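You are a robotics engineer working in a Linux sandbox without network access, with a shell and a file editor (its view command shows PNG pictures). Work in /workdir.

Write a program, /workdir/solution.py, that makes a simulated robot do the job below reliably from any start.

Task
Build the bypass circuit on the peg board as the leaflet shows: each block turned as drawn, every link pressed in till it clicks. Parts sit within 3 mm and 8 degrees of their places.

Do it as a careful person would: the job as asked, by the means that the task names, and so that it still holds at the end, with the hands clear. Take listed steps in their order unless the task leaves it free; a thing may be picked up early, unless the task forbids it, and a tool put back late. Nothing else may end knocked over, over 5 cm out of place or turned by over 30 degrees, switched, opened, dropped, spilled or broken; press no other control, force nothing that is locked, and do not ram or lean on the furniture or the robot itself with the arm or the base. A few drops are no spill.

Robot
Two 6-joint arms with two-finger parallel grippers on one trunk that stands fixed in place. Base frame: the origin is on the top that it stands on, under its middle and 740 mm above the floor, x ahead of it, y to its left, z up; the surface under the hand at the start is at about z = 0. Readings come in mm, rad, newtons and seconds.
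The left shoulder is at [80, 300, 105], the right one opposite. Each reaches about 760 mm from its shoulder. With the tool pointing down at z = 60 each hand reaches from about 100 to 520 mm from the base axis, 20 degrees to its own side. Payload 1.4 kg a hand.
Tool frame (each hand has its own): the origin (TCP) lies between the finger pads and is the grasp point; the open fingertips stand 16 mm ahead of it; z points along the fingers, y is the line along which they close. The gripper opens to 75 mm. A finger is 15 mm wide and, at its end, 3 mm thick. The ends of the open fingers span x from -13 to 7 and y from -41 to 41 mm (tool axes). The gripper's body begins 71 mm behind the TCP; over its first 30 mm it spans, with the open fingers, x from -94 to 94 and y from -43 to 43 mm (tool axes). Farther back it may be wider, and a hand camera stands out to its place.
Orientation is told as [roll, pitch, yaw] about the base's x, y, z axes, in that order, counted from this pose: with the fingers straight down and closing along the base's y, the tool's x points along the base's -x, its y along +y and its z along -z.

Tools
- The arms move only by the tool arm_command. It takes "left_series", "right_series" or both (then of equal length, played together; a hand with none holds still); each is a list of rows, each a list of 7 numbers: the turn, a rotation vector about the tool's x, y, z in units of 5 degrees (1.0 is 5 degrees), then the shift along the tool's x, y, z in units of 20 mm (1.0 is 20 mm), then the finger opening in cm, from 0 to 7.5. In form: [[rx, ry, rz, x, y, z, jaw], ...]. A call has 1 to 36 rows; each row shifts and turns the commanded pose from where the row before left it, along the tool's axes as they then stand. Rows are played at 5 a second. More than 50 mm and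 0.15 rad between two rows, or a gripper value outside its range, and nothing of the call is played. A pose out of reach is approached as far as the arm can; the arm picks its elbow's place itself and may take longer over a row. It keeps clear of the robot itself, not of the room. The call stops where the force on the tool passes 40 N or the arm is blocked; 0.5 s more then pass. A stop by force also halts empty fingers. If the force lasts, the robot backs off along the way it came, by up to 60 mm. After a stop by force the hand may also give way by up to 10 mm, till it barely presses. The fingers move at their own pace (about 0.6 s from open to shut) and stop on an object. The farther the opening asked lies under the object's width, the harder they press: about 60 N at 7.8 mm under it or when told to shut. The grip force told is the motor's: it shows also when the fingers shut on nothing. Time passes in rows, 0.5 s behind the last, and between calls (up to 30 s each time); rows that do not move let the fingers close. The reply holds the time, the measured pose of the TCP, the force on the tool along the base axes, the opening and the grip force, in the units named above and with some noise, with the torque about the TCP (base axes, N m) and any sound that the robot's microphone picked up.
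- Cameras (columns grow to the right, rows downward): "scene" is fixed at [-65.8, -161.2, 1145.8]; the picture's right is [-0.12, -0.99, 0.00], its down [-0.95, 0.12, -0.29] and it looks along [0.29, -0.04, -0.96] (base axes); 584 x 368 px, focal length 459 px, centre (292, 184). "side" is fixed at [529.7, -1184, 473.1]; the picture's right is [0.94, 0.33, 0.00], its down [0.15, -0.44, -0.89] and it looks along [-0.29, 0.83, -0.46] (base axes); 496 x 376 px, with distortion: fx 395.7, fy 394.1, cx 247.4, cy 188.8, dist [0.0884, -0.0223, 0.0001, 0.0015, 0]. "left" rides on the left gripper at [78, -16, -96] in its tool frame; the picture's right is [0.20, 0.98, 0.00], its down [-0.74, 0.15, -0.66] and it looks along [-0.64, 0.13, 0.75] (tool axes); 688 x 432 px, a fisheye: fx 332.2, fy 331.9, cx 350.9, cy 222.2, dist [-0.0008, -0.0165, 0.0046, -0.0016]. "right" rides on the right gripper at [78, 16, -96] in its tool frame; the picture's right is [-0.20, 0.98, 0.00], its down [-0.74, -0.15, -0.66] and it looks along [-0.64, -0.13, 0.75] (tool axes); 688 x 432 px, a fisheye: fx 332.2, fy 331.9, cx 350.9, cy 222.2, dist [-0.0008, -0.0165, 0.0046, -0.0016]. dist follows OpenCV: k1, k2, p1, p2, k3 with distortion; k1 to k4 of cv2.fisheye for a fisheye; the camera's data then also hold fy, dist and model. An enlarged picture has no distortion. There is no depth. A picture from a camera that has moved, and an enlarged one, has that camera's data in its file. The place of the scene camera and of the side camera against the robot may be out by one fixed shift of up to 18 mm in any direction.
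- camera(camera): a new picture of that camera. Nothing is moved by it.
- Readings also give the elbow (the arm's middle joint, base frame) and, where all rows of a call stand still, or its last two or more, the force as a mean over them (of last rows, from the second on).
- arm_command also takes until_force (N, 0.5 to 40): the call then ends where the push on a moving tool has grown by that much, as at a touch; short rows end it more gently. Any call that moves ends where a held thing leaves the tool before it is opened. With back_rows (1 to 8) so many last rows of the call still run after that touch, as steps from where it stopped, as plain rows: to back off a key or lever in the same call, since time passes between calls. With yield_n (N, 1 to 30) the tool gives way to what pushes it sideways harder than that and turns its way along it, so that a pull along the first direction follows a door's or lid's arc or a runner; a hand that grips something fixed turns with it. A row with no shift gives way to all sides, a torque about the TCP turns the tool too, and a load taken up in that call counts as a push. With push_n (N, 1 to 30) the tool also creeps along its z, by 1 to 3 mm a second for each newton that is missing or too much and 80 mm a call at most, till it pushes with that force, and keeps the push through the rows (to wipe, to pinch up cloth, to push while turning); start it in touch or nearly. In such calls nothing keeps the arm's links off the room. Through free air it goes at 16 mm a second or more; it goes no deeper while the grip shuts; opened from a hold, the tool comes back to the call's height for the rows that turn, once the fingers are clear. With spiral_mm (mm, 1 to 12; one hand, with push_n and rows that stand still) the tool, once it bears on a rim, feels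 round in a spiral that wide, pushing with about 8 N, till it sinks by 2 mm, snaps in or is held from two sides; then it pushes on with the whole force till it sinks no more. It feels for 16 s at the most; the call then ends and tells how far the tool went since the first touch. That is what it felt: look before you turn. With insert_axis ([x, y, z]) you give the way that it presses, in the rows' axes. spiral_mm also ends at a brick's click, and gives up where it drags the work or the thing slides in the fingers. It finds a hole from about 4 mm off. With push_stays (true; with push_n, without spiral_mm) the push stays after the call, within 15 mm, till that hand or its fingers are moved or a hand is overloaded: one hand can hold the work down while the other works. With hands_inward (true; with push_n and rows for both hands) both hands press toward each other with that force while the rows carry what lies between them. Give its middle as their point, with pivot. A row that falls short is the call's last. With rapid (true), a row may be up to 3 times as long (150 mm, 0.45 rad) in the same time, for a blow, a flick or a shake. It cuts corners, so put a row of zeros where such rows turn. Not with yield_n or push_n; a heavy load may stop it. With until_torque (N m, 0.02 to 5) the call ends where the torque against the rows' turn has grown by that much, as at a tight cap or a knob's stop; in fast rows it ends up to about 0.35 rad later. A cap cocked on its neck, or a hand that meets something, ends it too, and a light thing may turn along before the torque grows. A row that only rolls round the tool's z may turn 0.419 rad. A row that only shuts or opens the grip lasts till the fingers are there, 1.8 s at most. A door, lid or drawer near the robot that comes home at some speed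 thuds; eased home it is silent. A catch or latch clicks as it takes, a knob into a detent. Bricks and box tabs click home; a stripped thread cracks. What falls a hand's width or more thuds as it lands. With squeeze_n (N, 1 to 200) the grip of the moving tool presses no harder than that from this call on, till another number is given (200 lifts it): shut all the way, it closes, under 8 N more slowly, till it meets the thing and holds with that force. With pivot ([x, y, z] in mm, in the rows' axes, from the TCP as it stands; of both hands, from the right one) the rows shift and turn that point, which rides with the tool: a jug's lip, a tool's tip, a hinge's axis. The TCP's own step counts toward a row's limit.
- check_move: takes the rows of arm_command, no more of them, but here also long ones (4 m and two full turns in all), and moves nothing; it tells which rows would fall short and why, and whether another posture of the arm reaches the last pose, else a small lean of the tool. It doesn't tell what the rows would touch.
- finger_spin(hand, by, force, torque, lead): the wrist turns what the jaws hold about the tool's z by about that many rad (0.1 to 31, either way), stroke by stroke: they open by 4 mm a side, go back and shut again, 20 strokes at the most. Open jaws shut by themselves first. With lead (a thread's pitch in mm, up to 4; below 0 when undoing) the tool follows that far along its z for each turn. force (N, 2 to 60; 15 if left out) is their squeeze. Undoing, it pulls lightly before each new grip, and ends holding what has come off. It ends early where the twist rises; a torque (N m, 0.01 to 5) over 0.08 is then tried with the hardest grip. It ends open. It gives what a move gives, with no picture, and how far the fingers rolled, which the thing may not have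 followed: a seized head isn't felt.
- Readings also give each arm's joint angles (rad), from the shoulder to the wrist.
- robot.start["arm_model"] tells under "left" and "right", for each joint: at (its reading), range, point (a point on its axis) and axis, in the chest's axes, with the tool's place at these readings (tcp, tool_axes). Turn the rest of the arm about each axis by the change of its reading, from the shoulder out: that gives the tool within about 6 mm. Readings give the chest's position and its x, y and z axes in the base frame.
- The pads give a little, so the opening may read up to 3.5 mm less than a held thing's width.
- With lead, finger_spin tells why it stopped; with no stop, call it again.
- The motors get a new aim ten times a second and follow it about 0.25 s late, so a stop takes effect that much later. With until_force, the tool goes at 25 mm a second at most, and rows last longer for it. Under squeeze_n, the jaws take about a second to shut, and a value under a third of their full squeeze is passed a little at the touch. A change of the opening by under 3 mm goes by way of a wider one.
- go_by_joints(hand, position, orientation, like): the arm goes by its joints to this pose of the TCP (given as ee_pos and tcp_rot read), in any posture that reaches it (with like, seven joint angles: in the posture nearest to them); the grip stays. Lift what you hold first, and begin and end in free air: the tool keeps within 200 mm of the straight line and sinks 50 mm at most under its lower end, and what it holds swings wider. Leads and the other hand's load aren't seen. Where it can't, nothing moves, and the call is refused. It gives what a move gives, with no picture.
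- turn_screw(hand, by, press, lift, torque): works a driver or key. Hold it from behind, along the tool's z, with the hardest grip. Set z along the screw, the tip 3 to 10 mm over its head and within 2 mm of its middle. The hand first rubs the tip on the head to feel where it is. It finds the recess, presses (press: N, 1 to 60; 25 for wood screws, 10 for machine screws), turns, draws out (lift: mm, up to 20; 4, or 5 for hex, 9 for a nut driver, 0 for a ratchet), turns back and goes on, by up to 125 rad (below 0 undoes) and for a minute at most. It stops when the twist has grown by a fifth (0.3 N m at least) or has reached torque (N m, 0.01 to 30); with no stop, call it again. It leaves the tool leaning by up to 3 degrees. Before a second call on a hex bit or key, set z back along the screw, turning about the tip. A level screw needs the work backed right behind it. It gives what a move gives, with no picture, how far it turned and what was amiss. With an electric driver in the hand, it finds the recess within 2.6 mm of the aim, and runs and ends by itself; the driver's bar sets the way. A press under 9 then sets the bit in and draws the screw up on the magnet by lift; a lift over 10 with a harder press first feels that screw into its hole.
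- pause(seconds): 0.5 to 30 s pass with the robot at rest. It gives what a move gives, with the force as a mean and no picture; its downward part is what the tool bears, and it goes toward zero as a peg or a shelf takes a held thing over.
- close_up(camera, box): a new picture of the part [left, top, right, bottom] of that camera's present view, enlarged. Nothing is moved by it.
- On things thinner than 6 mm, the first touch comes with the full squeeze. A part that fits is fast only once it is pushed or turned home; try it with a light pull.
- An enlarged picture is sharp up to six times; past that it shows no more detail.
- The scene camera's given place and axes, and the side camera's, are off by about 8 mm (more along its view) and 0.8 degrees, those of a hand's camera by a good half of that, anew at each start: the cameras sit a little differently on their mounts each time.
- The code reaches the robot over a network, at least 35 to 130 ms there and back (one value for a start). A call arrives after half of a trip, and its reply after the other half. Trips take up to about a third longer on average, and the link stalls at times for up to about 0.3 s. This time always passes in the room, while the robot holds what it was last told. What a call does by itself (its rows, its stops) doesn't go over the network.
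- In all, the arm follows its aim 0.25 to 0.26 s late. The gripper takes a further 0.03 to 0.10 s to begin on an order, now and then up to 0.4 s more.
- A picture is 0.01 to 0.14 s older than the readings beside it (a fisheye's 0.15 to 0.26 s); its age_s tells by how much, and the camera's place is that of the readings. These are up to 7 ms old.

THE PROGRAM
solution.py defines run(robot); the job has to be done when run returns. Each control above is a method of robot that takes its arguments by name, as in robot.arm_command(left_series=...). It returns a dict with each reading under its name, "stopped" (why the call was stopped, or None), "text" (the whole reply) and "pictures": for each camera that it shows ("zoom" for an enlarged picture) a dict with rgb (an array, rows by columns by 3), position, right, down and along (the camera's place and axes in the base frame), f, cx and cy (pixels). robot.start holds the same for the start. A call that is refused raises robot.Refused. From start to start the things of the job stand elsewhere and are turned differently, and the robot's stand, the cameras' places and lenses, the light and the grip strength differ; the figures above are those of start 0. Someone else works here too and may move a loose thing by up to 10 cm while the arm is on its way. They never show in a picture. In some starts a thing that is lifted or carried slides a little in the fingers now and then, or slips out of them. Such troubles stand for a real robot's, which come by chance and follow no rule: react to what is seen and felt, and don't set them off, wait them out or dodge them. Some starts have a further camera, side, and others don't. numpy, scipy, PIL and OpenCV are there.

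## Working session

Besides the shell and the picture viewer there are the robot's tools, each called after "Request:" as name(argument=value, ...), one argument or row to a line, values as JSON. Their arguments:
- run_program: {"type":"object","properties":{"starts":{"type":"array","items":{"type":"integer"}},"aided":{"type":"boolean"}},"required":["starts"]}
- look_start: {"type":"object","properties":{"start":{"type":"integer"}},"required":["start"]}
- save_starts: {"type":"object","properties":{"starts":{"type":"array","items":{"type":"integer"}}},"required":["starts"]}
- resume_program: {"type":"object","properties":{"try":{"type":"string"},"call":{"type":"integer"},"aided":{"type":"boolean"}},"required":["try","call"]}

Start 0 reads:
clock: 0.0
left_ee_pos: [399.4, 297.1, 130.6]
left_tcp_rot: [-0.007, -0.007, 0.008]
left_ft_force: [0.6, -0.4, 0.7]
left_torque: [-0.02, 0.0, -0.01]
left_grip_width: 74.9
left_grasp_force: 0.1
left_joint angles: [0.003, 0.433, 0.0, 1.272, 1.429, 1.564, 0.012]
left_elbow: [190.8, 298.9, 345.1]
right_ee_pos: [157.0, -536.9, 131.1]
right_tcp_rot: [0.002, 0.012, -0.011]
right_ft_force: [0.8, 0.1, -0.8]
right_torque: [-0.04, 0.02, -0.02]
right_grip_width: 74.9
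right_grasp_force: 0.0
right_joint angles: [-1.03, 0.023, 0.0, 1.78, 1.347, 1.58, -1.019]
right_elbow: [72.8, -322.1, 369.1]
chest position: [0.1, 0.1, 105.1]
chest axes: [[1.0, 0.0, 0.0], [0.0, 1.0, 0.0], [0.0, 0.0, 1.0]]
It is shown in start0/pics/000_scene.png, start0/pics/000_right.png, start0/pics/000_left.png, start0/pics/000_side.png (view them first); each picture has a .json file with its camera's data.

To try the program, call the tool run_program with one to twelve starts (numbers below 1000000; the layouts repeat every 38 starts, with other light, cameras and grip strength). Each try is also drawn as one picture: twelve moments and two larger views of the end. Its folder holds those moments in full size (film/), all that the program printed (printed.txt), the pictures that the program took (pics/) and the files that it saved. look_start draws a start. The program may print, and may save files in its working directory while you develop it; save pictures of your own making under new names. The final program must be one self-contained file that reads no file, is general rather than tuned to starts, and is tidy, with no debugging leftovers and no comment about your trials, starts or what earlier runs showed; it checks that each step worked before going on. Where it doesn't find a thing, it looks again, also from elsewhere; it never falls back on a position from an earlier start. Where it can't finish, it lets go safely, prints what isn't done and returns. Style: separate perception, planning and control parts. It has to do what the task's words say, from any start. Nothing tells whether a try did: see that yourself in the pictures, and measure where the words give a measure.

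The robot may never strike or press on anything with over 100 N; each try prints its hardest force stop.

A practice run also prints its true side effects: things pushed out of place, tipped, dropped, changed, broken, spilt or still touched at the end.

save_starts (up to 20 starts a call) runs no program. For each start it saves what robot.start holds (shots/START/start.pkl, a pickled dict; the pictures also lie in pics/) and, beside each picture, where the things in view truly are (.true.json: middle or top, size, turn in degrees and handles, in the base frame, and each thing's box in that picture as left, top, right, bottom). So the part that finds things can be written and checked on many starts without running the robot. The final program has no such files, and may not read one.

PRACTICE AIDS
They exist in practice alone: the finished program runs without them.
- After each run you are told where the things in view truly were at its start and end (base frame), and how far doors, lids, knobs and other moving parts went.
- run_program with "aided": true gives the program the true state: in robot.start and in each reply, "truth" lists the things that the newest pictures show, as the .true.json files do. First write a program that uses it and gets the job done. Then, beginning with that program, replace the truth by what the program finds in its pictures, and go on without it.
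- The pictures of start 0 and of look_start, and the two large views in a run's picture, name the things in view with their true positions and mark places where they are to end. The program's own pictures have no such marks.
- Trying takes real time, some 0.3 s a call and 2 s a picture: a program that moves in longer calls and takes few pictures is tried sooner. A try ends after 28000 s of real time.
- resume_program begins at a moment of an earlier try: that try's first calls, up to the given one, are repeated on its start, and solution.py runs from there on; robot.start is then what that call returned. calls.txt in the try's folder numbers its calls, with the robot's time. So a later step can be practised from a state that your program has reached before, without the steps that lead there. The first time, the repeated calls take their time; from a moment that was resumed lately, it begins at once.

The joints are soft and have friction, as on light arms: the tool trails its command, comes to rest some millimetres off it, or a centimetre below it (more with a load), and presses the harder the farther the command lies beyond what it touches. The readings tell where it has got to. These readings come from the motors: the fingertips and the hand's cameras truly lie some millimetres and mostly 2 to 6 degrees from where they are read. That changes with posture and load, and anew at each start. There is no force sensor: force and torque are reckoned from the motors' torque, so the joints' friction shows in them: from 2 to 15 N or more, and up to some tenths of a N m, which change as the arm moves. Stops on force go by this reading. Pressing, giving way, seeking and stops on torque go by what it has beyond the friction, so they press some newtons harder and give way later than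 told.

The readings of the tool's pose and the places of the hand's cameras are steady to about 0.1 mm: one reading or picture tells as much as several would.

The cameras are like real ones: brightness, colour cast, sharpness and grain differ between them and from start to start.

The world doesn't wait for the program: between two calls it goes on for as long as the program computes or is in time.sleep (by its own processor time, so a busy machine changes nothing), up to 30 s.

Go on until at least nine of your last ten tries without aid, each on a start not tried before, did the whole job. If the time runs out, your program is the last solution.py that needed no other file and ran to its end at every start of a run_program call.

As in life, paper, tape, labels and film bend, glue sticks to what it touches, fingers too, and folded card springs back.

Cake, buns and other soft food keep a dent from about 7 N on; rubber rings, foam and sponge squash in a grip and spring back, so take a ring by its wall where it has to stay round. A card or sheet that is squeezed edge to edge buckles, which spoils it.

```bash
cd /workdir; ls -laR . | head -60; for f in start0/pics/*.json; do echo $f; cat $f; echo; done; nproc; free -g; python3 -c "import cv2, numpy, scipy; print(cv2.__version__, numpy.__version__, scipy.__version__)"
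```

```text
.:
total 16
drwxr-xr-x  4 agent agent 4096 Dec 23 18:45 .
drwxr-xr-x 22 root  root  4096 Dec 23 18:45 ..
drwxr-xr-x  2 agent agent 4096 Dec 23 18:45 pics
drwxr-xr-x  3 agent agent 4096 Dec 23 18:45 start0

./pics:
total 8
drwxr-xr-x 2 agent agent 4096 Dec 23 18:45 .
drwxr-xr-x 4 agent agent 4096 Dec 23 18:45 ..

./start0:
total 12
drwxr-xr-x 3 agent agent 4096 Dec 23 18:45 .
drwxr-xr-x 4 agent agent 4096 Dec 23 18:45 ..
drwxr-xr-x 2 agent agent 4096 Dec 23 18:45 pics

./start0/pics:
total 1344
drwxr-xr-x 2 agent agent   4096 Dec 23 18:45 .
drwxr-xr-x 3 agent agent   4096 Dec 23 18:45 ..
-rw-r--r-- 1 agent agent    273 Jan  1  1970 000_left.json
-rw-r--r-- 1 agent agent 304225 Jan  1  1970 000_left.png
-rw-r--r-- 1 agent agent    273 Jan  1  1970 000_right.json
-rw-r--r-- 1 agent agent 428877 Jan  1  1970 000_right.png
-rw-r--r-- 1 agent agent    198 Jan  1  1970 000_scene.json
-rw-r--r-- 1 agent agent 303151 Jan  1  1970 000_scene.png
-rw-r--r-- 1 agent agent    273 Jan  1  1970 000_side.json
-rw-r--r-- 1 agent agent 303888 Jan  1  1970 000_side.png
start0/pics/000_left.json
{"position": [320.4, 280.9, 225.9], "right": [-0.2123, 0.9772, -0.0079], "down": [0.732, 0.1643, 0.6612], "along": [0.6474, 0.1346, -0.7502], "f": 332.2, "cx": 350.9, "cy": 222.2, "fy": 331.9, "dist": [-0.0008, -0.0165, 0.0046, -0.0016], "model": "fisheye", "age_s": 0.208}
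start0/pics/000_right.json
{"position": [79.5, -520.0, 229.2], "right": [0.2112, 0.9774, 0.0005], "down": [0.7448, -0.1613, 0.6476], "along": [0.633, -0.1364, -0.7621], "f": 332.2, "cx": 350.9, "cy": 222.2, "fy": 331.9, "dist": [-0.0008, -0.0165, 0.0046, -0.0016], "model": "fisheye", "age_s": 0.203}
start0/pics/000_scene.json
{"position": [-65.8, -161.2, 1145.8], "right": [-0.1242, -0.9923, 0.0], "down": [-0.9481, 0.1187, -0.2949], "along": [0.2926, -0.0366, -0.9555], "f": 459.2, "cx": 292.0, "cy": 184.0, "age_s": 0.139}
start0/pics/000_side.json
{"position": [529.7, -1184.0, 473.1], "right": [0.9431, 0.3324, 0.0], "down": [0.1545, -0.4385, -0.8854], "along": [-0.2943, 0.835, -0.4649], "f": 395.7, "cx": 247.4, "cy": 188.8, "fy": 394.1, "dist": [0.0884, -0.0223, 0.0001, 0.0015, 0], "model": "radial", "age_s": 0.136}
2
               total        used        free      shared  buff/cache   available
Mem:               3           0           3           0           0           3
Swap:              0           0           0
4.12.0 2.3.5 1.16.1
```

View /workdir/start0/pics/000_scene.png

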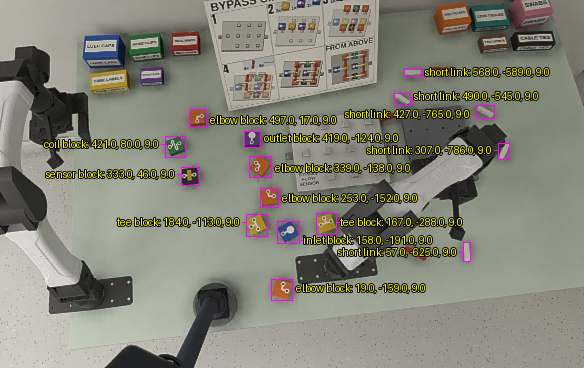

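View /workdir/start0/pics/000_left.png

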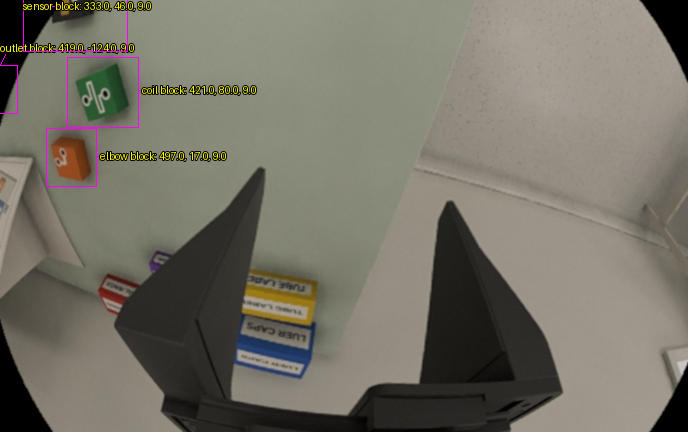

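View /workdir/start0/pics/000_right.png

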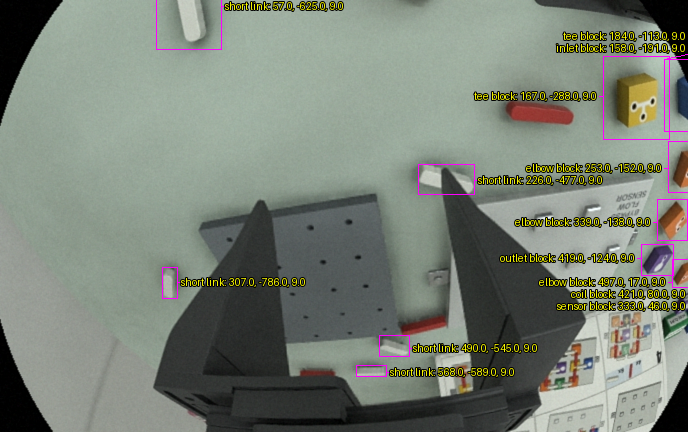

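View /workdir/start0/pics/000_side.png

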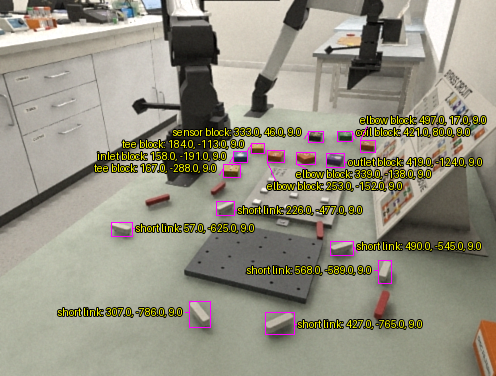

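Request:
save_starts(
  starts=[0,1,2,3,4,5,6,7,8,9,10,11,12,13,14,15,16,17,18,19],
)

```text
shots/0: start.pkl, pics/000_scene.true.json, pics/000_right.true.json, pics/000_left.true.json, pics/000_side.true.json
shots/1: start.pkl, pics/000_scene.true.json, pics/000_right.true.json, pics/000_left.true.json, pics/000_side.true.json
shots/2: start.pkl, pics/000_scene.true.json, pics/000_right.true.json, pics/000_left.true.json, pics/000_side.true.json
shots/3: start.pkl, pics/000_scene.true.json, pics/000_right.true.json, pics/000_left.true.json, pics/000_side.true.json
shots/4: start.pkl, pics/000_scene.true.json, pics/000_right.true.json, pics/000_left.true.json, pics/000_side.true.json
shots/5: start.pkl, pics/000_scene.true.json, pics/000_right.true.json, pics/000_left.true.json, pics/000_side.true.json
shots/6: start.pkl, pics/000_scene.true.json, pics/000_right.true.json, pics/000_left.true.json, pics/000_side.true.json
shots/7: start.pkl, pics/000_scene.true.json, pics/000_right.true.json, pics/000_left.true.json, pics/000_side.true.json
shots/8: start.pkl, pics/000_scene.true.json, pics/000_right.true.json, pics/000_left.true.json, pics/000_side.true.json
shots/9: start.pkl, pics/000_scene.true.json, pics/000_right.true.json, pics/000_left.true.json, pics/000_side.true.json
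shots/10: start.pkl, pics/000_scene.true.json, pics/000_right.true.json, pics/000_left.true.json, pics/000_side.true.json
shots/11: start.pkl, pics/000_scene.true.json, pics/000_right.true.json, pics/000_left.true.json, pics/000_side.true.json
shots/12: start.pkl, pics/000_scene.true.json, pics/000_right.true.json, pics/000_left.true.json, pics/000_side.true.json
shots/13: start.pkl, pics/000_scene.true.json, pics/000_right.true.json, pics/000_left.true.json, pics/000_side.true.json
shots/14: start.pkl, pics/000_scene.true.json, pics/000_right.true.json, pics/000_left.true.json, pics/000_side.true.json
shots/15: start.pkl, pics/000_scene.true.json, pics/000_right.true.json, pics/000_left.true.json, pics/000_side.true.json
shots/16: start.pkl, pics/000_scene.true.json, pics/000_right.true.json, pics/000_left.true.json, pics/000_side.true.json
shots/17: start.pkl, pics/000_scene.true.json, pics/000_right.true.json, pics/000_left.true.json, pics/000_side.true.json
shots/18: start.pkl, pics/000_scene.true.json, pics/000_right.true.json, pics/000_left.true.json, pics/000_side.true.json
shots/19: start.pkl, pics/000_scene.true.json, pics/000_right.true.json, pics/000_left.true.json, pics/000_side.true.json
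```

```bash
cd /workdir; ls -R shots | head -40; cat shots/0/pics/*scene.true.json; python3 -c "
import pickle
d=pickle.load(open('shots/0/start.pkl','rb'))
for k,v in d.items():
    if k!='pictures': print(k,repr(v))
for k,v in d['pictures'].items():
    print(k,{a:(b if a!='rgb' else b.shape) for a,b in v.items()})
"
```

```text
shots:
0
1
10
11
12
13
14
15
16
17
18
19
2
3
4
5
6
7
8
9

shots/0:
pics
start.pkl

shots/0/pics:
000_left.json
000_left.png
000_left.true.json
000_right.json
000_right.png
000_right.true.json
000_scene.json
000_scene.png
000_scene.true.json
000_side.json
000_side.png
000_side.true.json

{"time_s": 0.0, "things": [{"name": "inlet block", "centre": [158.0, -191.0, 9.0], "size": [40.0, 40.0, 18.0], "yaw": 112.0, "tilt": 0, "foot_top_z": [0.0, 18.0], "box": [277, 221, 299, 243]}, {"name": "outlet block", "centre": [419.0, -124.0, 9.0], "size": [40.0, 40.0, 18.0], "yaw": 172.0, "tilt": 0, "foot_top_z": [0.0, 18.0], "box": [244, 131, 260, 147]}, {"name": "tee block", "centre": [184.0, -113.0, 9.0], "size": [40.0, 40.0, 18.0], "yaw": -72.0, "tilt": 0, "foot_top_z": [0.0, 18.0], "box": [246, 214, 267, 236]}, {"name": "tee block", "centre": [167.0, -288.0, 9.0], "size": [40.0, 40.0, 18.0], "yaw": -168.0, "tilt": 0, "foot_top_z": [0.0, 18.0], "box": [316, 213, 336, 234]}, {"name": "coil block", "centre": [421.0, 80.0, 9.0], "size": [40.0, 40.0, 18.0], "yaw": 106.0, "tilt": 0, "foot_top_z": [0.0, 18.0], "box": [165, 136, 185, 157]}, {"name": "sensor block", "centre": [333.0, 46.0, 9.0], "size": [40.0, 40.0, 18.0], "yaw": -89.0, "tilt": 0, "foot_top_z": [0.0, 18.0], "box": [181, 167, 199, 185]}, {"name": "elbow block", "centre": [19.0, -159.0, 9.0], "size": [40.0, 40.0, 18.0], "yaw": -114.0, "tilt": 0, "foot_top_z": [0.0, 18.0], "box": [271, 279, 292, 300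]}, {"name": "elbow block", "centre": [339.0, -138.0, 9.0], "size": [40.0, 40.0, 18.0], "yaw": 48.0, "tilt": 0, "foot_top_z": [0.0, 18.0], "box": [249, 156, 271, 177]}, {"name": "elbow block", "centre": [253.0, -152.0, 9.0], "size": [40.0, 40.0, 18.0], "yaw": -90.0, "tilt": 0, "foot_top_z": [0.0, 18.0], "box": [260, 188, 278, 207]}, {"name": "elbow block", "centre": [497.0, 17.0, 9.0], "size": [40.0, 40.0, 18.0], "yaw": -180.0, "tilt": 0, "foot_top_z": [0.0, 18.0], "box": [189, 109, 206, 127]}, {"name": "short link", "centre": [307.0, -786.0, 9.0], "size": [46.0, 12.0, 18.0], "yaw": 144.0, "tilt": 0, "foot_top_z": [0.0, 18.0], "box": [498, 143, 509, 159]}, {"name": "short link", "centre": [490.0, -545.0, 9.0], "size": [46.0, 12.0, 18.0], "yaw": -136.0, "tilt": 0, "foot_top_z": [0.0, 18.0], "box": [394, 93, 410, 105]}, {"name": "short link", "centre": [226.0, -477.0, 9.0], "size": [46.0, 12.0, 18.0], "yaw": 64.0, "tilt": 0, "foot_top_z": [0.0, 18.0]}, {"name": "short link", "centre": [57.0, -625.0, 9.0], "size": [46.0, 12.0, 18.0], "yaw": -7.0, "tilt": 0, "foot_top_z": [0.0, 18.0], "box": [463, 242, 470, 261]}, {"name": "short link", "centre": [568.0, -589.0, 9.0], "size": [46.0, 12.0, 18.0], "yaw": 80.0, "tilt": 0, "foot_top_z": [0.0, 18.0], "box": [404, 69, 421, 76]}, {"name": "short link", "centre": [427.0, -765.0, 9.0], "size": [46.0, 12.0, 18.0], "yaw": -130.0, "tilt": 0, "foot_top_z": [0.0, 18.0], "box": [476, 105, 494, 118]}]}stopped None
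text 'clock: 0.0\nleft_ee_pos: [399.4, 297.1, 130.6]\nleft_tcp_rot: [-0.007, -0.007, 0.008]\nleft_ft_force: [0.6, -0.4, 0.7]\nleft_torque: [-0.02, 0.0, -0.01]\nleft_grip_width: 74.9\nleft_grasp_force: 0.1\nleft_joint angles: [0.003, 0.433, 0.0, 1.272, 1.429, 1.564, 0.012]\nleft_elbow: [190.8, 298.9, 345.1]\nright_ee_pos: [157.0, -536.9, 131.1]\nright_tcp_rot: [0.002, 0.012, -0.011]\nright_ft_force: [0.8, 0.1, -0.8]\nright_torque: [-0.04, 0.02, -0.02]\nright_grip_width: 74.9\nright_grasp_force: 0.0\nright_joint angles: [-1.03, 0.023, 0.0, 1.78, 1.347, 1.58, -1.019]\nright_elbow: [72.8, -322.1, 369.1]\nchest position: [0.1, 0.1, 105.1]\nchest axes: [[1.0, 0.0, 0.0], [0.0, 1.0, 0.0], [0.0, 0.0, 1.0]]'
clock 0.0
left_ee_pos [399.4, 297.1, 130.6]
left_tcp_rot [-0.007, -0.007, 0.008]
left_ft_force [0.6, -0.4, 0.7]
left_torque [-0.02, 0.0, -0.01]
left_grip_width 74.9
left_grasp_force 0.1
left_joint angles [0.003, 0.433, 0.0, 1.272, 1.429, 1.564, 0.012]
left_elbow [190.8, 298.9, 345.1]
right_ee_pos [157.0, -536.9, 131.1]
right_tcp_rot [0.002, 0.012, -0.011]
right_ft_force [0.8, 0.1, -0.8]
right_torque [-0.04, 0.02, -0.02]
right_grip_width 74.9
right_grasp_force 0.0
right_joint angles [-1.03, 0.023, 0.0, 1.78, 1.347, 1.58, -1.019]
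right_elbow [72.8, -322.1, 369.1]
chest position [0.1, 0.1, 105.1]
chest axes [[1.0, 0.0, 0.0], [0.0, 1.0, 0.0], [0.0, 0.0, 1.0]]
arm_model {'left': {'at': [0.00384, 0.43302, 0.0, 1.272, 1.42925, 1.56399, 0.01187], 'range': [[-2.58309, 3.01942], [-1.53589, 2.05949], [0.0, 0.0], [0.03491, 3.05433], [-1.53589, 1.53589], [0.03491, 3.10669], [-2.05949, 2.05949]], 'point': [[60.0, 300.0, -40.9], [80.0, 299.9, 0.0], [80.0, 299.9, 0.0], [190.8, 299.5, 239.7], [441.6, 298.5, 266.3], [481.6, 298.4, 192.6], [442.4, 298.3, 157.0]], 'axis': [[0.0, 0.0, -1.0], [0.0038, 1.0, 0.0], [0.0, 0.0, 0.0], [0.0038, 1.0, 0.0], [0.0038, 1.0, 0.0], [1.0, -0.0038, 0.0074], [-0.0073, 0.0069, 1.0]], 'slides': [False, False, False, False, False, False, False], 'tcp': [399.4, 297.0, 25.7], 'tool_axes': [[-0.9999, -0.0081, -0.0073], [-0.008, 0.9999, -0.0069], [0.0073, -0.0069, -1.0]]}, 'right': {'at': [-1.02957, 0.02217, 0.0, 1.78111, 1.3467, 1.57952, -1.01997], 'range': [[-2.58309, 3.01942], [-1.53589, 2.05949], [0.0, 0.0], [0.03491, 3.05433], [-1.53589, 1.53589], [0.03491, 3.10669], [-2.05949, 2.05949]], 'point': [[60.0, -300.0, -40.9], [70.3, -317.1, 0.0], [70.3, -317.1, 0.0], [73.3, -322.2, 264.0], [203.3, -538.3, 265.9], [223.3, -571.7, 191.6], [202.5, -537.7, 156.6]], 'axis': [[0.0, 0.0, 1.0], [0.8571, 0.5152, 0.0], [0.0, 0.0, 0.0], [0.8571, 0.5152, 0.0], [0.8571, 0.5152, 0.0], [-0.5152, 0.8571, 0.0084], [-0.0118, 0.0027, -0.9999]], 'slides': [False, False, False, False, False, False, False], 'tcp': [157.0, -536.9, 26.1], 'tool_axes': [[-0.9999, 0.0096, 0.0118], [0.0096, 1.0, 0.0026], [-0.0118, 0.0027, -0.9999]]}}
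scene {'position': array([ -65.8, -161.2, 1145.8]), 'right': array([-0.1242, -0.9923,  0.    ]), 'down': array([-0.9481,  0.1187, -0.2949]), 'along': array([ 0.2926, -0.0366, -0.9555]), 'f': 459.2, 'cx': 292.0, 'cy': 184.0, 'age_s': 0.139, 'rgb': (368, 584, 3)}
right {'position': array([  79.5, -520. ,  229.2]), 'right': array([2.112e-01, 9.774e-01, 5.000e-04]), 'down': array([ 0.7448, -0.1613,  0.6476]), 'along': array([ 0.633 , -0.1364, -0.7621]), 'f': 332.2, 'cx': 350.9, 'cy': 222.2, 'fy': 331.9, 'dist': array([-0.0008, -0.0165,  0.0046, -0.0016]), 'model': 'fisheye', 'age_s': 0.203, 'rgb': (432, 688, 3)}
left {'position': array([320.4, 280.9, 225.9]), 'right': array([-0.2123,  0.9772, -0.0079]), 'down': array([0.732 , 0.1643, 0.6612]), 'along': array([ 0.6474,  0.1346, -0.7502]), 'f': 332.2, 'cx': 350.9, 'cy': 222.2, 'fy': 331.9, 'dist': array([-0.0008, -0.0165,  0.0046, -0.0016]), 'model': 'fisheye', 'age_s': 0.208, 'rgb': (432, 688, 3)}
side {'position': array([  529.7, -1184. ,   473.1]), 'right': array([0.9431, 0.3324, 0.    ]), 'down': array([ 0.1545, -0.4385, -0.8854]), 'along': array([-0.2943,  0.835 , -0.4649]), 'f': 395.7, 'cx': 247.4, 'cy': 188.8, 'fy': 394.1, 'dist': array([ 0.0884, -0.0223,  0.0001,  0.0015,  0.    ]), 'model': 'radial', 'age_s': 0.136, 'rgb': (376, 496, 3)}
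```

```bash
cd /workdir; mkdir -p dev; cat > dev/mont.py <<'E'
import sys, cv2, numpy as np
def mont(files, out, cols=3, scale=1.0):
    ims=[cv2.imread(f) if isinstance(f,str) else f for f in files]
    ims=[cv2.resize(i,None,fx=scale,fy=scale,interpolation=cv2.INTER_CUBIC if scale>1 else cv2.INTER_AREA) for i in ims]
    h=max(i.shape[0] for i in ims); w=max(i.shape[1] for i in ims)
    rows=(len(ims)+cols-1)//cols
    M=np.zeros((rows*h,cols*w,3),np.uint8)
    for k,i in enumerate(ims):
        M[(k//cols)*h:(k//cols)*h+i.shape[0],(k%cols)*w:(k%cols)*w+i.shape[1]]=i
    cv2.imwrite(out,M)
if __name__=='__main__':
    mont(sys.argv[4:],sys.argv[1],int(sys.argv[2]),float(sys.argv[3]))
E
python3 dev/mont.py dev/m1.png 3 1 $(for i in 0 1 2 3 4 5 6 7 8 9 10 11; do echo shots/$i/pics/000_scene.png; done)
python3 -c "
import pickle
for i in range(20):
    d=pickle.load(open(f'shots/{i}/start.pkl','rb'))
    print(i,d['left_ee_pos'],d['right_ee_pos'],d['chest position'],d['pictures']['scene']['position'],d['pictures']['scene']['f'],d['pictures']['scene']['rgb'].shape,list(d['pictures']), d['pictures']['right']['f'],d['pictures']['right']['rgb'].shape,d['pictures']['right'].get('model'))
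"
```

```text
0 [399.4, 297.1, 130.6] [157.0, -536.9, 131.1] [0.1, 0.1, 105.1] [ -65.8 -161.2 1145.8] 459.2 (368, 584, 3) ['scene', 'right', 'left', 'side'] 332.2 (432, 688, 3) fisheye
1 [399.8, 296.6, 112.1] [399.2, -296.9, 130.9] [-0.1, 0.1, 105.1] [-125.8  380.1 1394.8] 505.5 (368, 584, 3) ['scene', 'right', 'left', 'side'] 332.2 (432, 688, 3) fisheye
2 [399.4, 296.6, 131.0] [399.6, -296.8, 130.6] [-0.1, -0.1, 105.0] [ -95.7 -281.6 1501.2] 505.5 (368, 584, 3) ['scene', 'right', 'left', 'side'] 332.2 (432, 688, 3) fisheye
3 [399.5, 296.9, 130.3] [399.3, -296.6, 130.9] [-0.1, 0.0, 105.1] [  39.3  411.  1017.7] 368.8 (368, 584, 3) ['scene', 'right', 'left', 'side'] 332.2 (432, 688, 3) fisheye
4 [399.6, 296.0, 130.1] [399.3, -296.9, 130.8] [-0.0, 0.1, 105.0] [  25.9    2.5 1163.5] 320.2 (368, 584, 3) ['scene', 'right', 'left', 'side'] 332.2 (432, 688, 3) fisheye
5 [399.8, 295.9, 110.8] [400.0, -296.6, 130.7] [0.1, -0.1, 105.1] [ 543.1 -111.5 1123.1] 416.4 (368, 584, 3) ['scene', 'right', 'left', 'side'] 332.2 (432, 688, 3) fisheye
6 [399.1, 296.5, 130.2] [399.8, -296.8, 130.7] [-0.1, -0.0, 104.9] [ 106.9 -377.5 1120.3] 318.8 (368, 584, 3) ['scene', 'right', 'left', 'side'] 332.2 (432, 688, 3) fisheye
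7 [399.8, 296.5, 130.8] [400.0, -296.9, 130.4] [-0.0, -0.1, 105.0] [-155.8 -219.5 1448.4] 505.5 (368, 584, 3) ['scene', 'right', 'left', 'side'] 332.2 (432, 688, 3) fisheye
8 [399.4, 296.4, 129.8] [399.4, -297.0, 130.7] [-0.1, -0.1, 105.0] [ 445.7 -379.5 1124.5] 387.3 (368, 584, 3) ['scene', 'right', 'left', 'side'] 332.2 (432, 688, 3) fisheye
9 [399.3, 296.3, 113.1] [399.9, -296.6, 130.3] [0.1, 0.1, 105.1] [ 511.3 -294.9 1489.1] 505.5 (368, 584, 3) ['scene', 'right', 'left', 'side'] 332.2 (432, 688, 3) fisheye
10 [399.7, 296.3, 120.1] [397.0, -296.7, 131.8] [-0.0, -0.1, 104.9] [ -16.8   80.3 1097.3] 482.4 (368, 584, 3) ['scene', 'right', 'left', 'side'] 332.2 (432, 688, 3) fisheye
11 [398.9, 297.0, 133.9] [157.1, -536.6, 130.2] [-0.0, -0.2, 105.0] [ 276.1  -60.4 1144.1] 279.5 (368, 584, 3) ['scene', 'right', 'left', 'side'] 332.2 (432, 688, 3) fisheye
12 [399.8, 297.0, 130.2] [400.3, -296.9, 130.6] [-0.0, 0.0, 105.0] [ 345.  -128.9 1502.5] 447.0 (368, 584, 3) ['scene', 'right', 'left', 'side'] 332.2 (432, 688, 3) fisheye
13 [399.7, 296.7, 129.8] [399.3, -297.1, 130.4] [-0.1, 0.0, 105.0] [  92.8 -145.  1118.3] 429.6 (368, 584, 3) ['scene', 'right', 'left', 'side'] 332.2 (432, 688, 3) fisheye
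14 [399.5, 296.4, 130.6] [399.9, -297.2, 130.3] [-0.2, -0.1, 105.0] [-156.9 -373.2 1405.5] 505.5 (368, 584, 3) ['scene', 'right', 'left', 'side'] 332.2 (432, 688, 3) fisheye
15 [399.7, 296.9, 132.3] [399.5, -297.0, 130.5] [-0.2, -0.0, 104.9] [ -47.2  109.7 1421.8] 505.5 (368, 584, 3) ['scene', 'right', 'left', 'side'] 332.2 (432, 688, 3) fisheye
16 [399.6, 296.3, 130.2] [399.4, -296.8, 130.3] [0.1, -0.0, 105.1] [ -62.3 -356.5 1094.6] 440.4 (368, 584, 3) ['scene', 'right', 'left', 'side'] 332.2 (432, 688, 3) fisheye
17 [399.7, 296.4, 122.7] [399.4, -296.6, 130.6] [-0.1, 0.1, 104.9] [   4.9  288.  1072.6] 382.9 (368, 584, 3) ['scene', 'right', 'left', 'side'] 332.2 (432, 688, 3) fisheye
18 [399.3, 296.5, 130.5] [399.5, -296.7, 130.6] [0.0, 0.2, 105.0] [-191.3  -10.  1429.7] 505.5 (368, 584, 3) ['scene', 'right', 'left', 'side'] 332.2 (432, 688, 3) fisheye
19 [399.3, 296.6, 130.3] [399.4, -297.3, 130.7] [0.1, 0.1, 105.0] [ -87.3 -233.9 1084.2] 486.2 (368, 584, 3) ['scene', 'right', 'left', 'side'] 332.2 (432, 688, 3) fisheye
```

View /workdir/dev/m1.png

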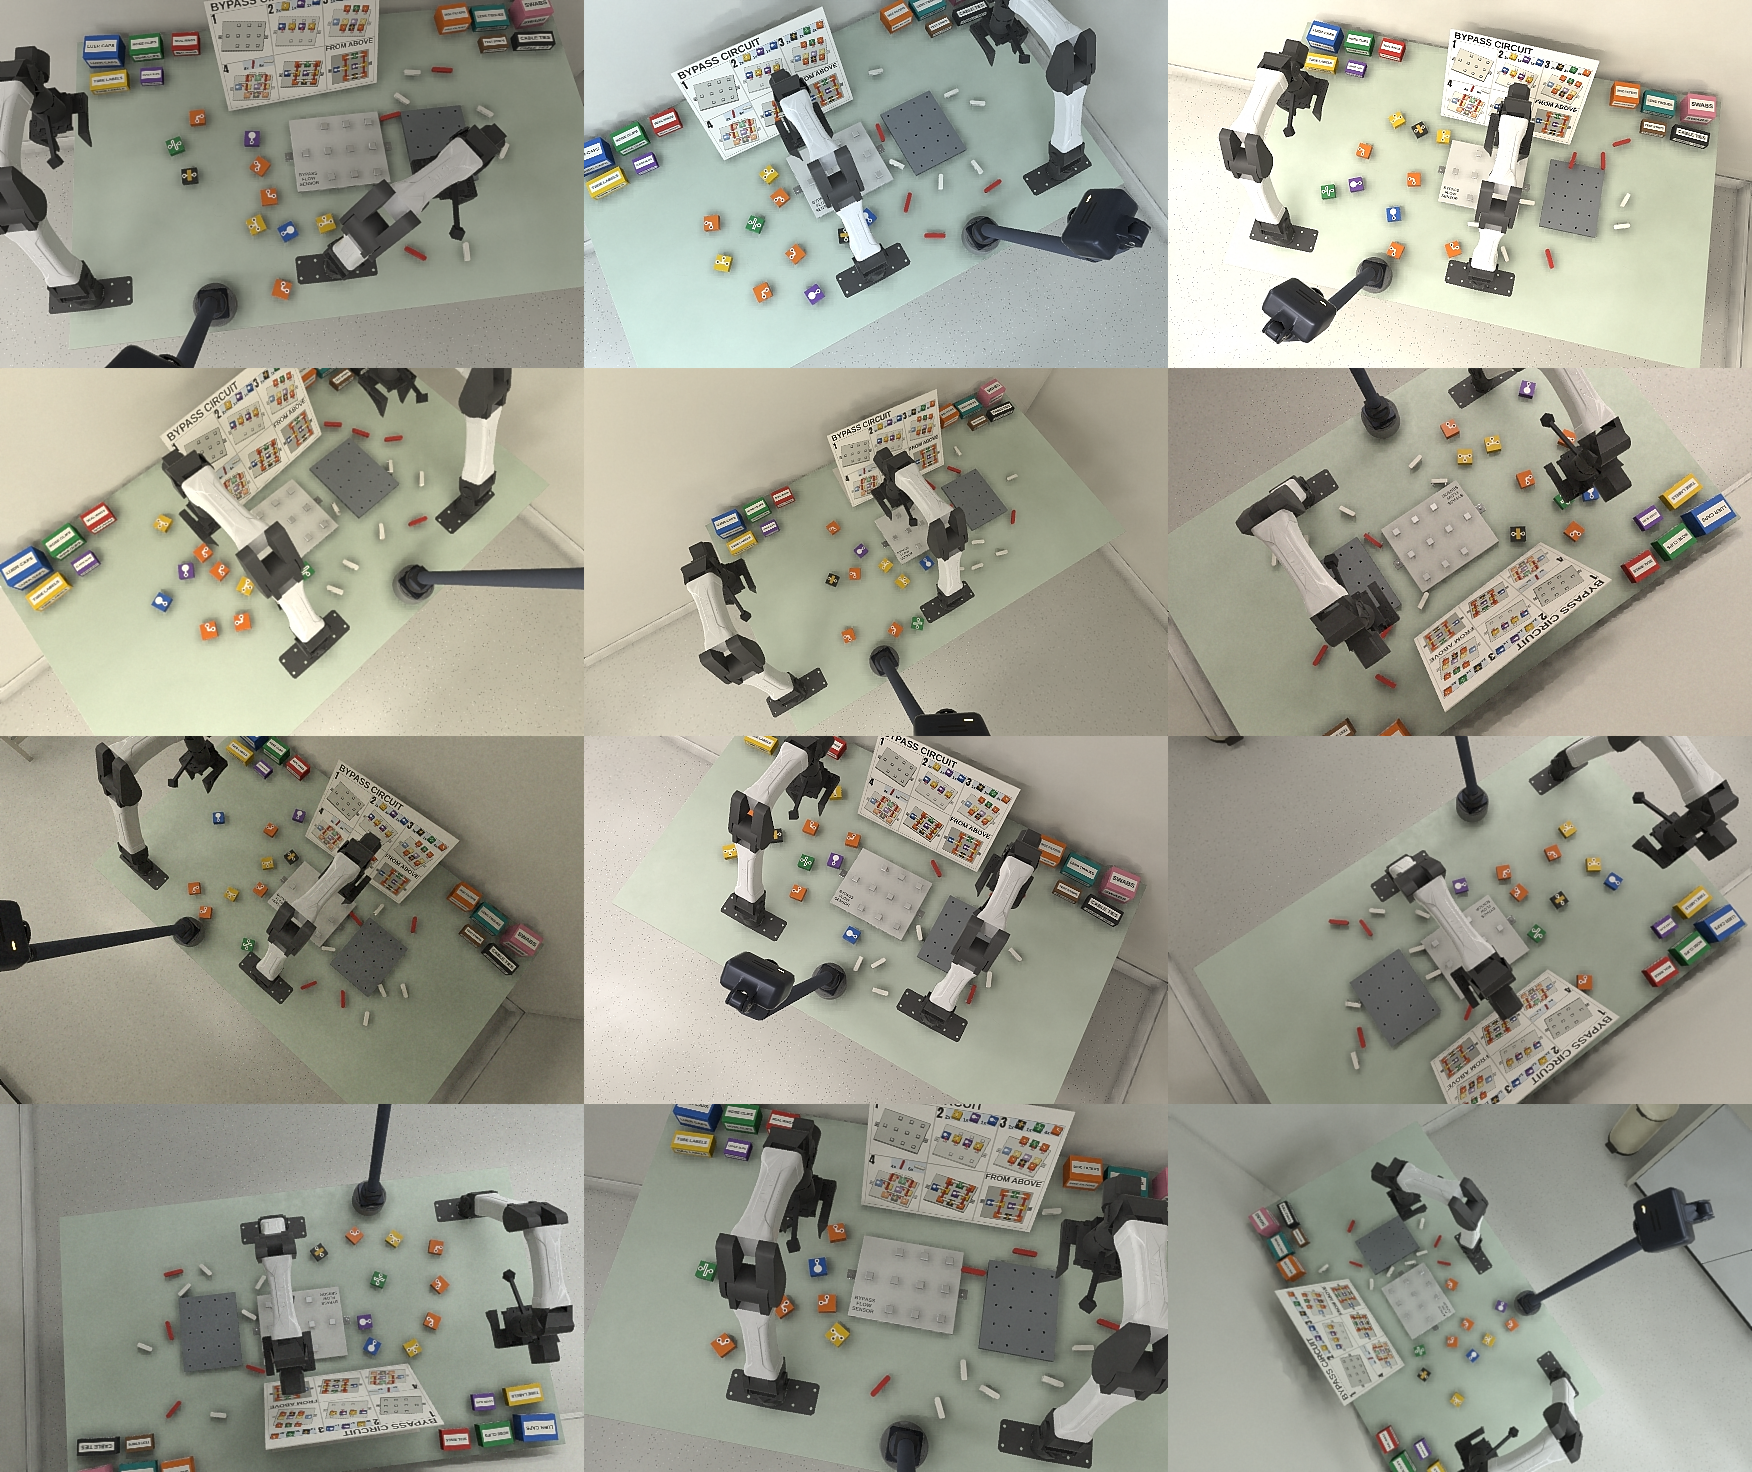

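```bash
cd /workdir; cat > solution.py <<'E'
def run(robot):
    r = robot.close_up(camera="scene", box=[240, 5, 440, 135])
    print(r["text"]); print({k:{a:(b if a!='rgb' else b.shape) for a,b in v.items()} for k,v in r["pictures"].items()})
    r = robot.close_up(camera="scene", box=[340, 60, 420, 125])
    r = robot.close_up(camera="scene", box=[280, 55, 360, 115])
    r = robot.close_up(camera="scene", box=[240, 100, 360, 210])
    r = robot.close_up(camera="scene", box=[180, 60, 290, 170])
    r = robot.close_up(camera="scene", box=[320, 120, 440, 250])
    print(robot.start.get("truth"))
    print([a for a in dir(robot)])
E
python3 -c "
import json
for i in range(20):
    names={}
    for c in ['scene','left','right','side']:
        try: t=json.load(open(f'shots/{i}/pics/000_{c}.true.json'))['things']
        except: continue
        for x in t: names.setdefault(x['name'],set()).add(tuple(x['centre']))
    print(i,{k:len(v) for k,v in names.items()})
"
```

```text
0 {'inlet block': 1, 'outlet block': 1, 'tee block': 2, 'coil block': 1, 'sensor block': 1, 'elbow block': 4, 'short link': 6}
1 {'inlet block': 1, 'outlet block': 1, 'tee block': 2, 'coil block': 1, 'sensor block': 1, 'elbow block': 4, 'short link': 6}
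2 {'inlet block': 1, 'outlet block': 1, 'tee block': 2, 'coil block': 1, 'sensor block': 1, 'elbow block': 4, 'short link': 6}
3 {'inlet block': 1, 'outlet block': 1, 'tee block': 2, 'coil block': 1, 'sensor block': 1, 'elbow block': 4, 'short link': 6}
4 {'inlet block': 1, 'outlet block': 1, 'tee block': 2, 'coil block': 1, 'sensor block': 1, 'elbow block': 4, 'short link': 6}
5 {'inlet block': 1, 'outlet block': 1, 'tee block': 2, 'coil block': 1, 'sensor block': 1, 'elbow block': 4, 'short link': 6}
6 {'inlet block': 1, 'outlet block': 1, 'tee block': 2, 'coil block': 1, 'sensor block': 1, 'elbow block': 4, 'short link': 6}
7 {'inlet block': 1, 'outlet block': 1, 'tee block': 2, 'coil block': 1, 'sensor block': 1, 'elbow block': 4, 'short link': 6}
8 {'inlet block': 1, 'outlet block': 1, 'tee block': 2, 'coil block': 1, 'sensor block': 1, 'elbow block': 4, 'short link': 6}
9 {'inlet block': 1, 'outlet block': 1, 'tee block': 2, 'coil block': 1, 'sensor block': 1, 'elbow block': 4, 'short link': 6}
10 {'inlet block': 1, 'outlet block': 1, 'tee block': 2, 'coil block': 1, 'sensor block': 1, 'elbow block': 4, 'short link': 6}
11 {'inlet block': 1, 'outlet block': 1, 'tee block': 2, 'coil block': 1, 'sensor block': 1, 'elbow block': 4, 'short link': 6}
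12 {'inlet block': 1, 'outlet block': 1, 'tee block': 2, 'coil block': 1, 'sensor block': 1, 'elbow block': 4, 'short link': 6}
13 {'inlet block': 1, 'outlet block': 1, 'tee block': 2, 'coil block': 1, 'sensor block': 1, 'elbow block': 4, 'short link': 6}
14 {'inlet block': 1, 'outlet block': 1, 'tee block': 2, 'coil block': 1, 'sensor block': 1, 'elbow block': 4, 'short link': 6}
15 {'inlet block': 1, 'outlet block': 1, 'tee block': 2, 'coil block': 1, 'sensor block': 1, 'elbow block': 4, 'short link': 6}
16 {'inlet block': 1, 'outlet block': 1, 'tee block': 2, 'coil block': 1, 'sensor block': 1, 'elbow block': 4, 'short link': 6}
17 {'inlet block': 1, 'outlet block': 1, 'tee block': 2, 'coil block': 1, 'sensor block': 1, 'elbow block': 4, 'short link': 6}
18 {'inlet block': 1, 'outlet block': 1, 'tee block': 2, 'coil block': 1, 'sensor block': 1, 'elbow block': 4, 'short link': 6}
19 {'inlet block': 1, 'outlet block': 1, 'tee block': 2, 'coil block': 1, 'sensor block': 1, 'elbow block': 4, 'short link': 6}
```

Request:
run_program(
  starts=[7],
  aided=true,
)

```text
start 7: the program ran to its end; ended at 1 s after 6 calls; force stops 0; side effects: none; picture: runs/002_start7/film.png
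truly, at the start (base frame, mm): inlet block middle [151.0, 14.0, 9.0], turned -92.0 degrees; outlet block middle [332.0, 175.0, 9.0], turned -170.0 degrees; tee block middle [201.0, 474.0, 9.0], turned 42.0 degrees; tee block middle [535.0, 293.0, 9.0], turned -56.0 degrees; coil block middle [284.0, 251.0, 9.0], turned 98.0 degrees; sensor block middle [315.0, 379.0, 9.0], turned -53.0 degrees; elbow block middle [187.0, 220.0, 9.0], turned 7.0 degrees; elbow block middle [392.0, 299.0, 9.0], turned -83.0 degrees; elbow block middle [419.0, 162.0, 9.0], turned 13.0 degrees; elbow block middle [347.0, 477.0, 9.0], turned -147.0 degrees; short link middle [253.0, -158.0, 9.0], turned -143.0 degrees; short link middle [116.0, -96.0, 9.0], turned -31.0 degrees; short link middle [45.0, -141.0, 9.0], turned -77.0 degrees; short link middle [85.0, -46.0, 9.0], turned -176.0 degrees; short link middle [228.0, -397.0, 9.0], turned 20.0 degrees; short link middle [330.0, -434.0, 9.0], turned -111.0 degrees
truly, at the end (base frame, mm): inlet block middle [151.0, 14.0, 9.0], turned -92.0 degrees; outlet block middle [332.0, 175.0, 9.0], turned -170.0 degrees; tee block middle [201.0, 474.0, 9.0], turned 42.0 degrees; tee block middle [535.0, 293.0, 9.0], turned -56.0 degrees; coil block middle [284.0, 251.0, 9.0], turned 98.0 degrees; sensor block middle [315.0, 379.0, 9.0], turned -53.0 degrees; elbow block middle [187.0, 220.0, 9.0], turned 7.0 degrees; elbow block middle [392.0, 299.0, 9.0], turned -83.0 degrees; elbow block middle [419.0, 162.0, 9.0], turned 13.0 degrees; elbow block middle [347.0, 477.0, 9.0], turned -147.0 degrees; short link middle [253.0, -158.0, 9.0], turned -143.0 degrees; short link middle [116.0, -96.0, 9.0], turned -31.0 degrees; short link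 middle [45.0, -141.0, 9.0], turned -77.0 degrees; short link middle [85.0, -46.0, 9.0], turned -176.0 degrees; short link middle [228.0, -397.0, 9.0], turned 20.0 degrees; short link middle [330.0, -434.0, 9.0], turned -111.0 degrees
0, 18.0]}, {'name': 'outlet block', 'centre': [332.0, 175.0, 9.0], 'size': [40.0, 40.0, 18.0], 'yaw': -170.0, 'tilt': 0, 'foot_top_z': [0.0, 18.0]}, {'name': 'tee block', 'centre': [201.0, 474.0, 9.0], 'size': [40.0, 40.0, 18.0], 'yaw': 42.0, 'tilt': 0, 'foot_top_z': [0.0, 18.0]}, {'name': 'tee block', 'centre': [535.0, 293.0, 9.0], 'size': [40.0, 40.0, 18.0], 'yaw': -56.0, 'tilt': 0, 'foot_top_z': [0.0, 18.0]}, {'name': 'coil block', 'centre': [284.0, 251.0, 9.0], 'size': [40.0, 40.0, 18.0], 'yaw': 98.0, 'tilt': 0, 'foot_top_z': [0.0, 18.0]}, {'name': 'sensor block', 'centre': [315.0, 379.0, 9.0], 'size': [40.0, 40.0, 18.0], 'yaw': -53.0, 'tilt': 0, 'foot_top_z': [0.0, 18.0]}, {'name': 'elbow block', 'centre': [187.0, 220.0, 9.0], 'size': [40.0, 40.0, 18.0], 'yaw': 7.0, 'tilt': 0, 'foot_top_z': [0.0, 18.0]}, {'name': 'elbow block', 'centre': [392.0, 299.0, 9.0], 'size': [40.0, 40.0, 18.0], 'yaw': -83.0, 'tilt': 0, 'foot_top_z': [0.0, 18.0]}, {'name': 'elbow block', 'centre': [419.0, 162.0, 9.0], 'size': [40.0, 40.0, 18.0], 'yaw': 13.0, 'tilt': 0, 'foot_top_z': [0.0, 18.0]}, {'name': 'elbow block', 'centre': [347.0, 477.0, 9.0], 'size': [40.0, 40.0, 18.0], 'yaw': -147.0, 'tilt': 0, 'foot_top_z': [0.0, 18.0]}, {'name': 'short link', 'centre': [253.0, -158.0, 9.0], 'size': [46.0, 12.0, 18.0], 'yaw': -143.0, 'tilt': 0, 'foot_top_z': [0.0, 18.0]}, {'name': 'short link', 'centre': [116.0, -96.0, 9.0], 'size': [46.0, 12.0, 18.0], 'yaw': -31.0, 'tilt': 0, 'foot_top_z': [0.0, 18.0]}, {'name': 'short link', 'centre': [45.0, -141.0, 9.0], 'size': [46.0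, 12.0, 18.0], 'yaw': -77.0, 'tilt': 0, 'foot_top_z': [0.0, 18.0]}, {'name': 'short link', 'centre': [85.0, -46.0, 9.0], 'size': [46.0, 12.0, 18.0], 'yaw': -176.0, 'tilt': 0, 'foot_top_z': [0.0, 18.0]}, {'name': 'short link', 'centre': [228.0, -397.0, 9.0], 'size': [46.0, 12.0, 18.0], 'yaw': 20.0, 'tilt': 0, 'foot_top_z': [0.0, 18.0]}, {'name': 'short link', 'centre': [330.0, -434.0, 9.0], 'size': [46.0, 12.0, 18.0], 'yaw': -111.0, 'tilt': 0, 'foot_top_z': [0.0, 18.0]}]
['Refused', '__class__', '__delattr__', '__dict__', '__dir__', '__doc__', '__eq__', '__firstlineno__', '__format__', '__ge__', '__getattr__', '__getattribute__', '__getstate__', '__gt__', '__hash__', '__init__', '__init_subclass__', '__le__', '__lt__', '__module__', '__ne__', '__new__', '__reduce__', '__reduce_ex__', '__repr__', '__setattr__', '__sizeof__', '__static_attributes__', '__str__', '__subclasshook__', '__weakref__', '_answer', '_n', 'start']
```

```bash
cd /workdir; ls -R runs/002_start7; cat runs/002_start7/calls.txt; head -c 1500 runs/002_start7/printed.txt; cat runs/002_start7/pics/001*.json
```

```text
runs/002_start7:
calls.txt
film
film.png
pics
printed.txt
solution.py

runs/002_start7/film:
00_0s.png
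01_0s.png
02_0s.png
03_0s.png
04_0s.png
05_0s.png
06_1s.png
07_1s.png
08_1s.png
09_1s.png
10_1s.png
11_1s.png

runs/002_start7/pics:
000_left.json
000_left.png
000_right.json
000_right.png
000_scene.json
000_scene.png
000_side.json
000_side.png
001_zoom.json
001_zoom.png
002_zoom.json
002_zoom.png
003_zoom.json
003_zoom.png
004_zoom.json
004_zoom.png
005_zoom.json
005_zoom.png
006_zoom.json
006_zoom.png
1 0.1 s close_up
2 0.2 s close_up
3 0.3 s close_up
4 0.4 s close_up
5 0.5 s close_up
6 0.6 s close_up
2.83 times; it has an f, cx and cy of its own
{'zoom': {'position': array([-155.8, -219.5, 1448.4]), 'right': array([ 0.4798, -0.8774,  0.    ]), 'down': array([-0.8448, -0.462 , -0.2701]), 'along': array([ 0.237 ,  0.1296, -0.9628]), 'f': 1431.1, 'cx': 156.1, 'cy': 506.7, 'age_s': 0.091, 'rgb': (368, 584, 3)}}
[{'name': 'inlet block', 'centre': [151.0, 14.0, 9.0], 'size': [40.0, 40.0, 18.0], 'yaw': -92.0, 'tilt': 0, 'foot_top_z': [0.0, 18.0]}, {'name': 'outlet block', 'centre': [332.0, 175.0, 9.0], 'size': [40.0, 40.0, 18.0], 'yaw': -170.0, 'tilt': 0, 'foot_top_z': [0.0, 18.0]}, {'name': 'tee block', 'centre': [201.0, 474.0, 9.0], 'size': [40.0, 40.0, 18.0], 'yaw': 42.0, 'tilt': 0, 'foot_top_z': [0.0, 18.0]}, {'name': 'tee block', 'centre': [535.0, 293.0, 9.0], 'size': [40.0, 40.0, 18.0], 'yaw': -56.0, 'tilt': 0, 'foot_top_z': [0.0, 18.0]}, {'name': 'coil block', 'centre': [284.0, 251.0, 9.0], 'size': [40.0, 40.0, 18.0], 'yaw': 98.0, 'tilt': 0, 'foot_top_z': [0.0, 18.0]}, {'name': 'sensor block', 'centre': [315.0, 379.0, 9.0], 'size': [40.0, 40.0, 18.0], 'yaw': -53.0, 'tilt': 0, 'foot_top_z': [0.0, 18.0]}, {'name': 'elbow block', 'centre': [187.0, 220.0, 9.0], 'size': [40.0, 40.0, 18.0], 'yaw': 7.0, 'tilt': 0, 'foot_top_z': [0.0, 18.0]}, {'name': 'elbow block', 'centre':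 [392.0, 299.0, 9.0], 'size': [40.0, 40.0, 18.0], 'yaw': -83.0, 'tilt': 0, 'foot_top_z': [0.0, 18.0]}, {'name': 'elbow block', 'centre': [419.0, 162.0, 9.0], 'size': [40.0, 40.0, 18.0], 'yaw': 13.0, 'tilt': 0{"position": [-155.8, -219.5, 1448.4], "right": [0.4798, -0.8774, 0.0], "down": [-0.8448, -0.462, -0.2701], "along": [0.237, 0.1296, -0.9628], "f": 1431.1, "cx": 156.1, "cy": 506.7, "age_s": 0.091}
```

```bash
cd /workdir; python3 dev/mont.py dev/m1.png 2 1.5 runs/002_start7/pics/00[1-6]_zoom.png
```

```text
(no output)
```

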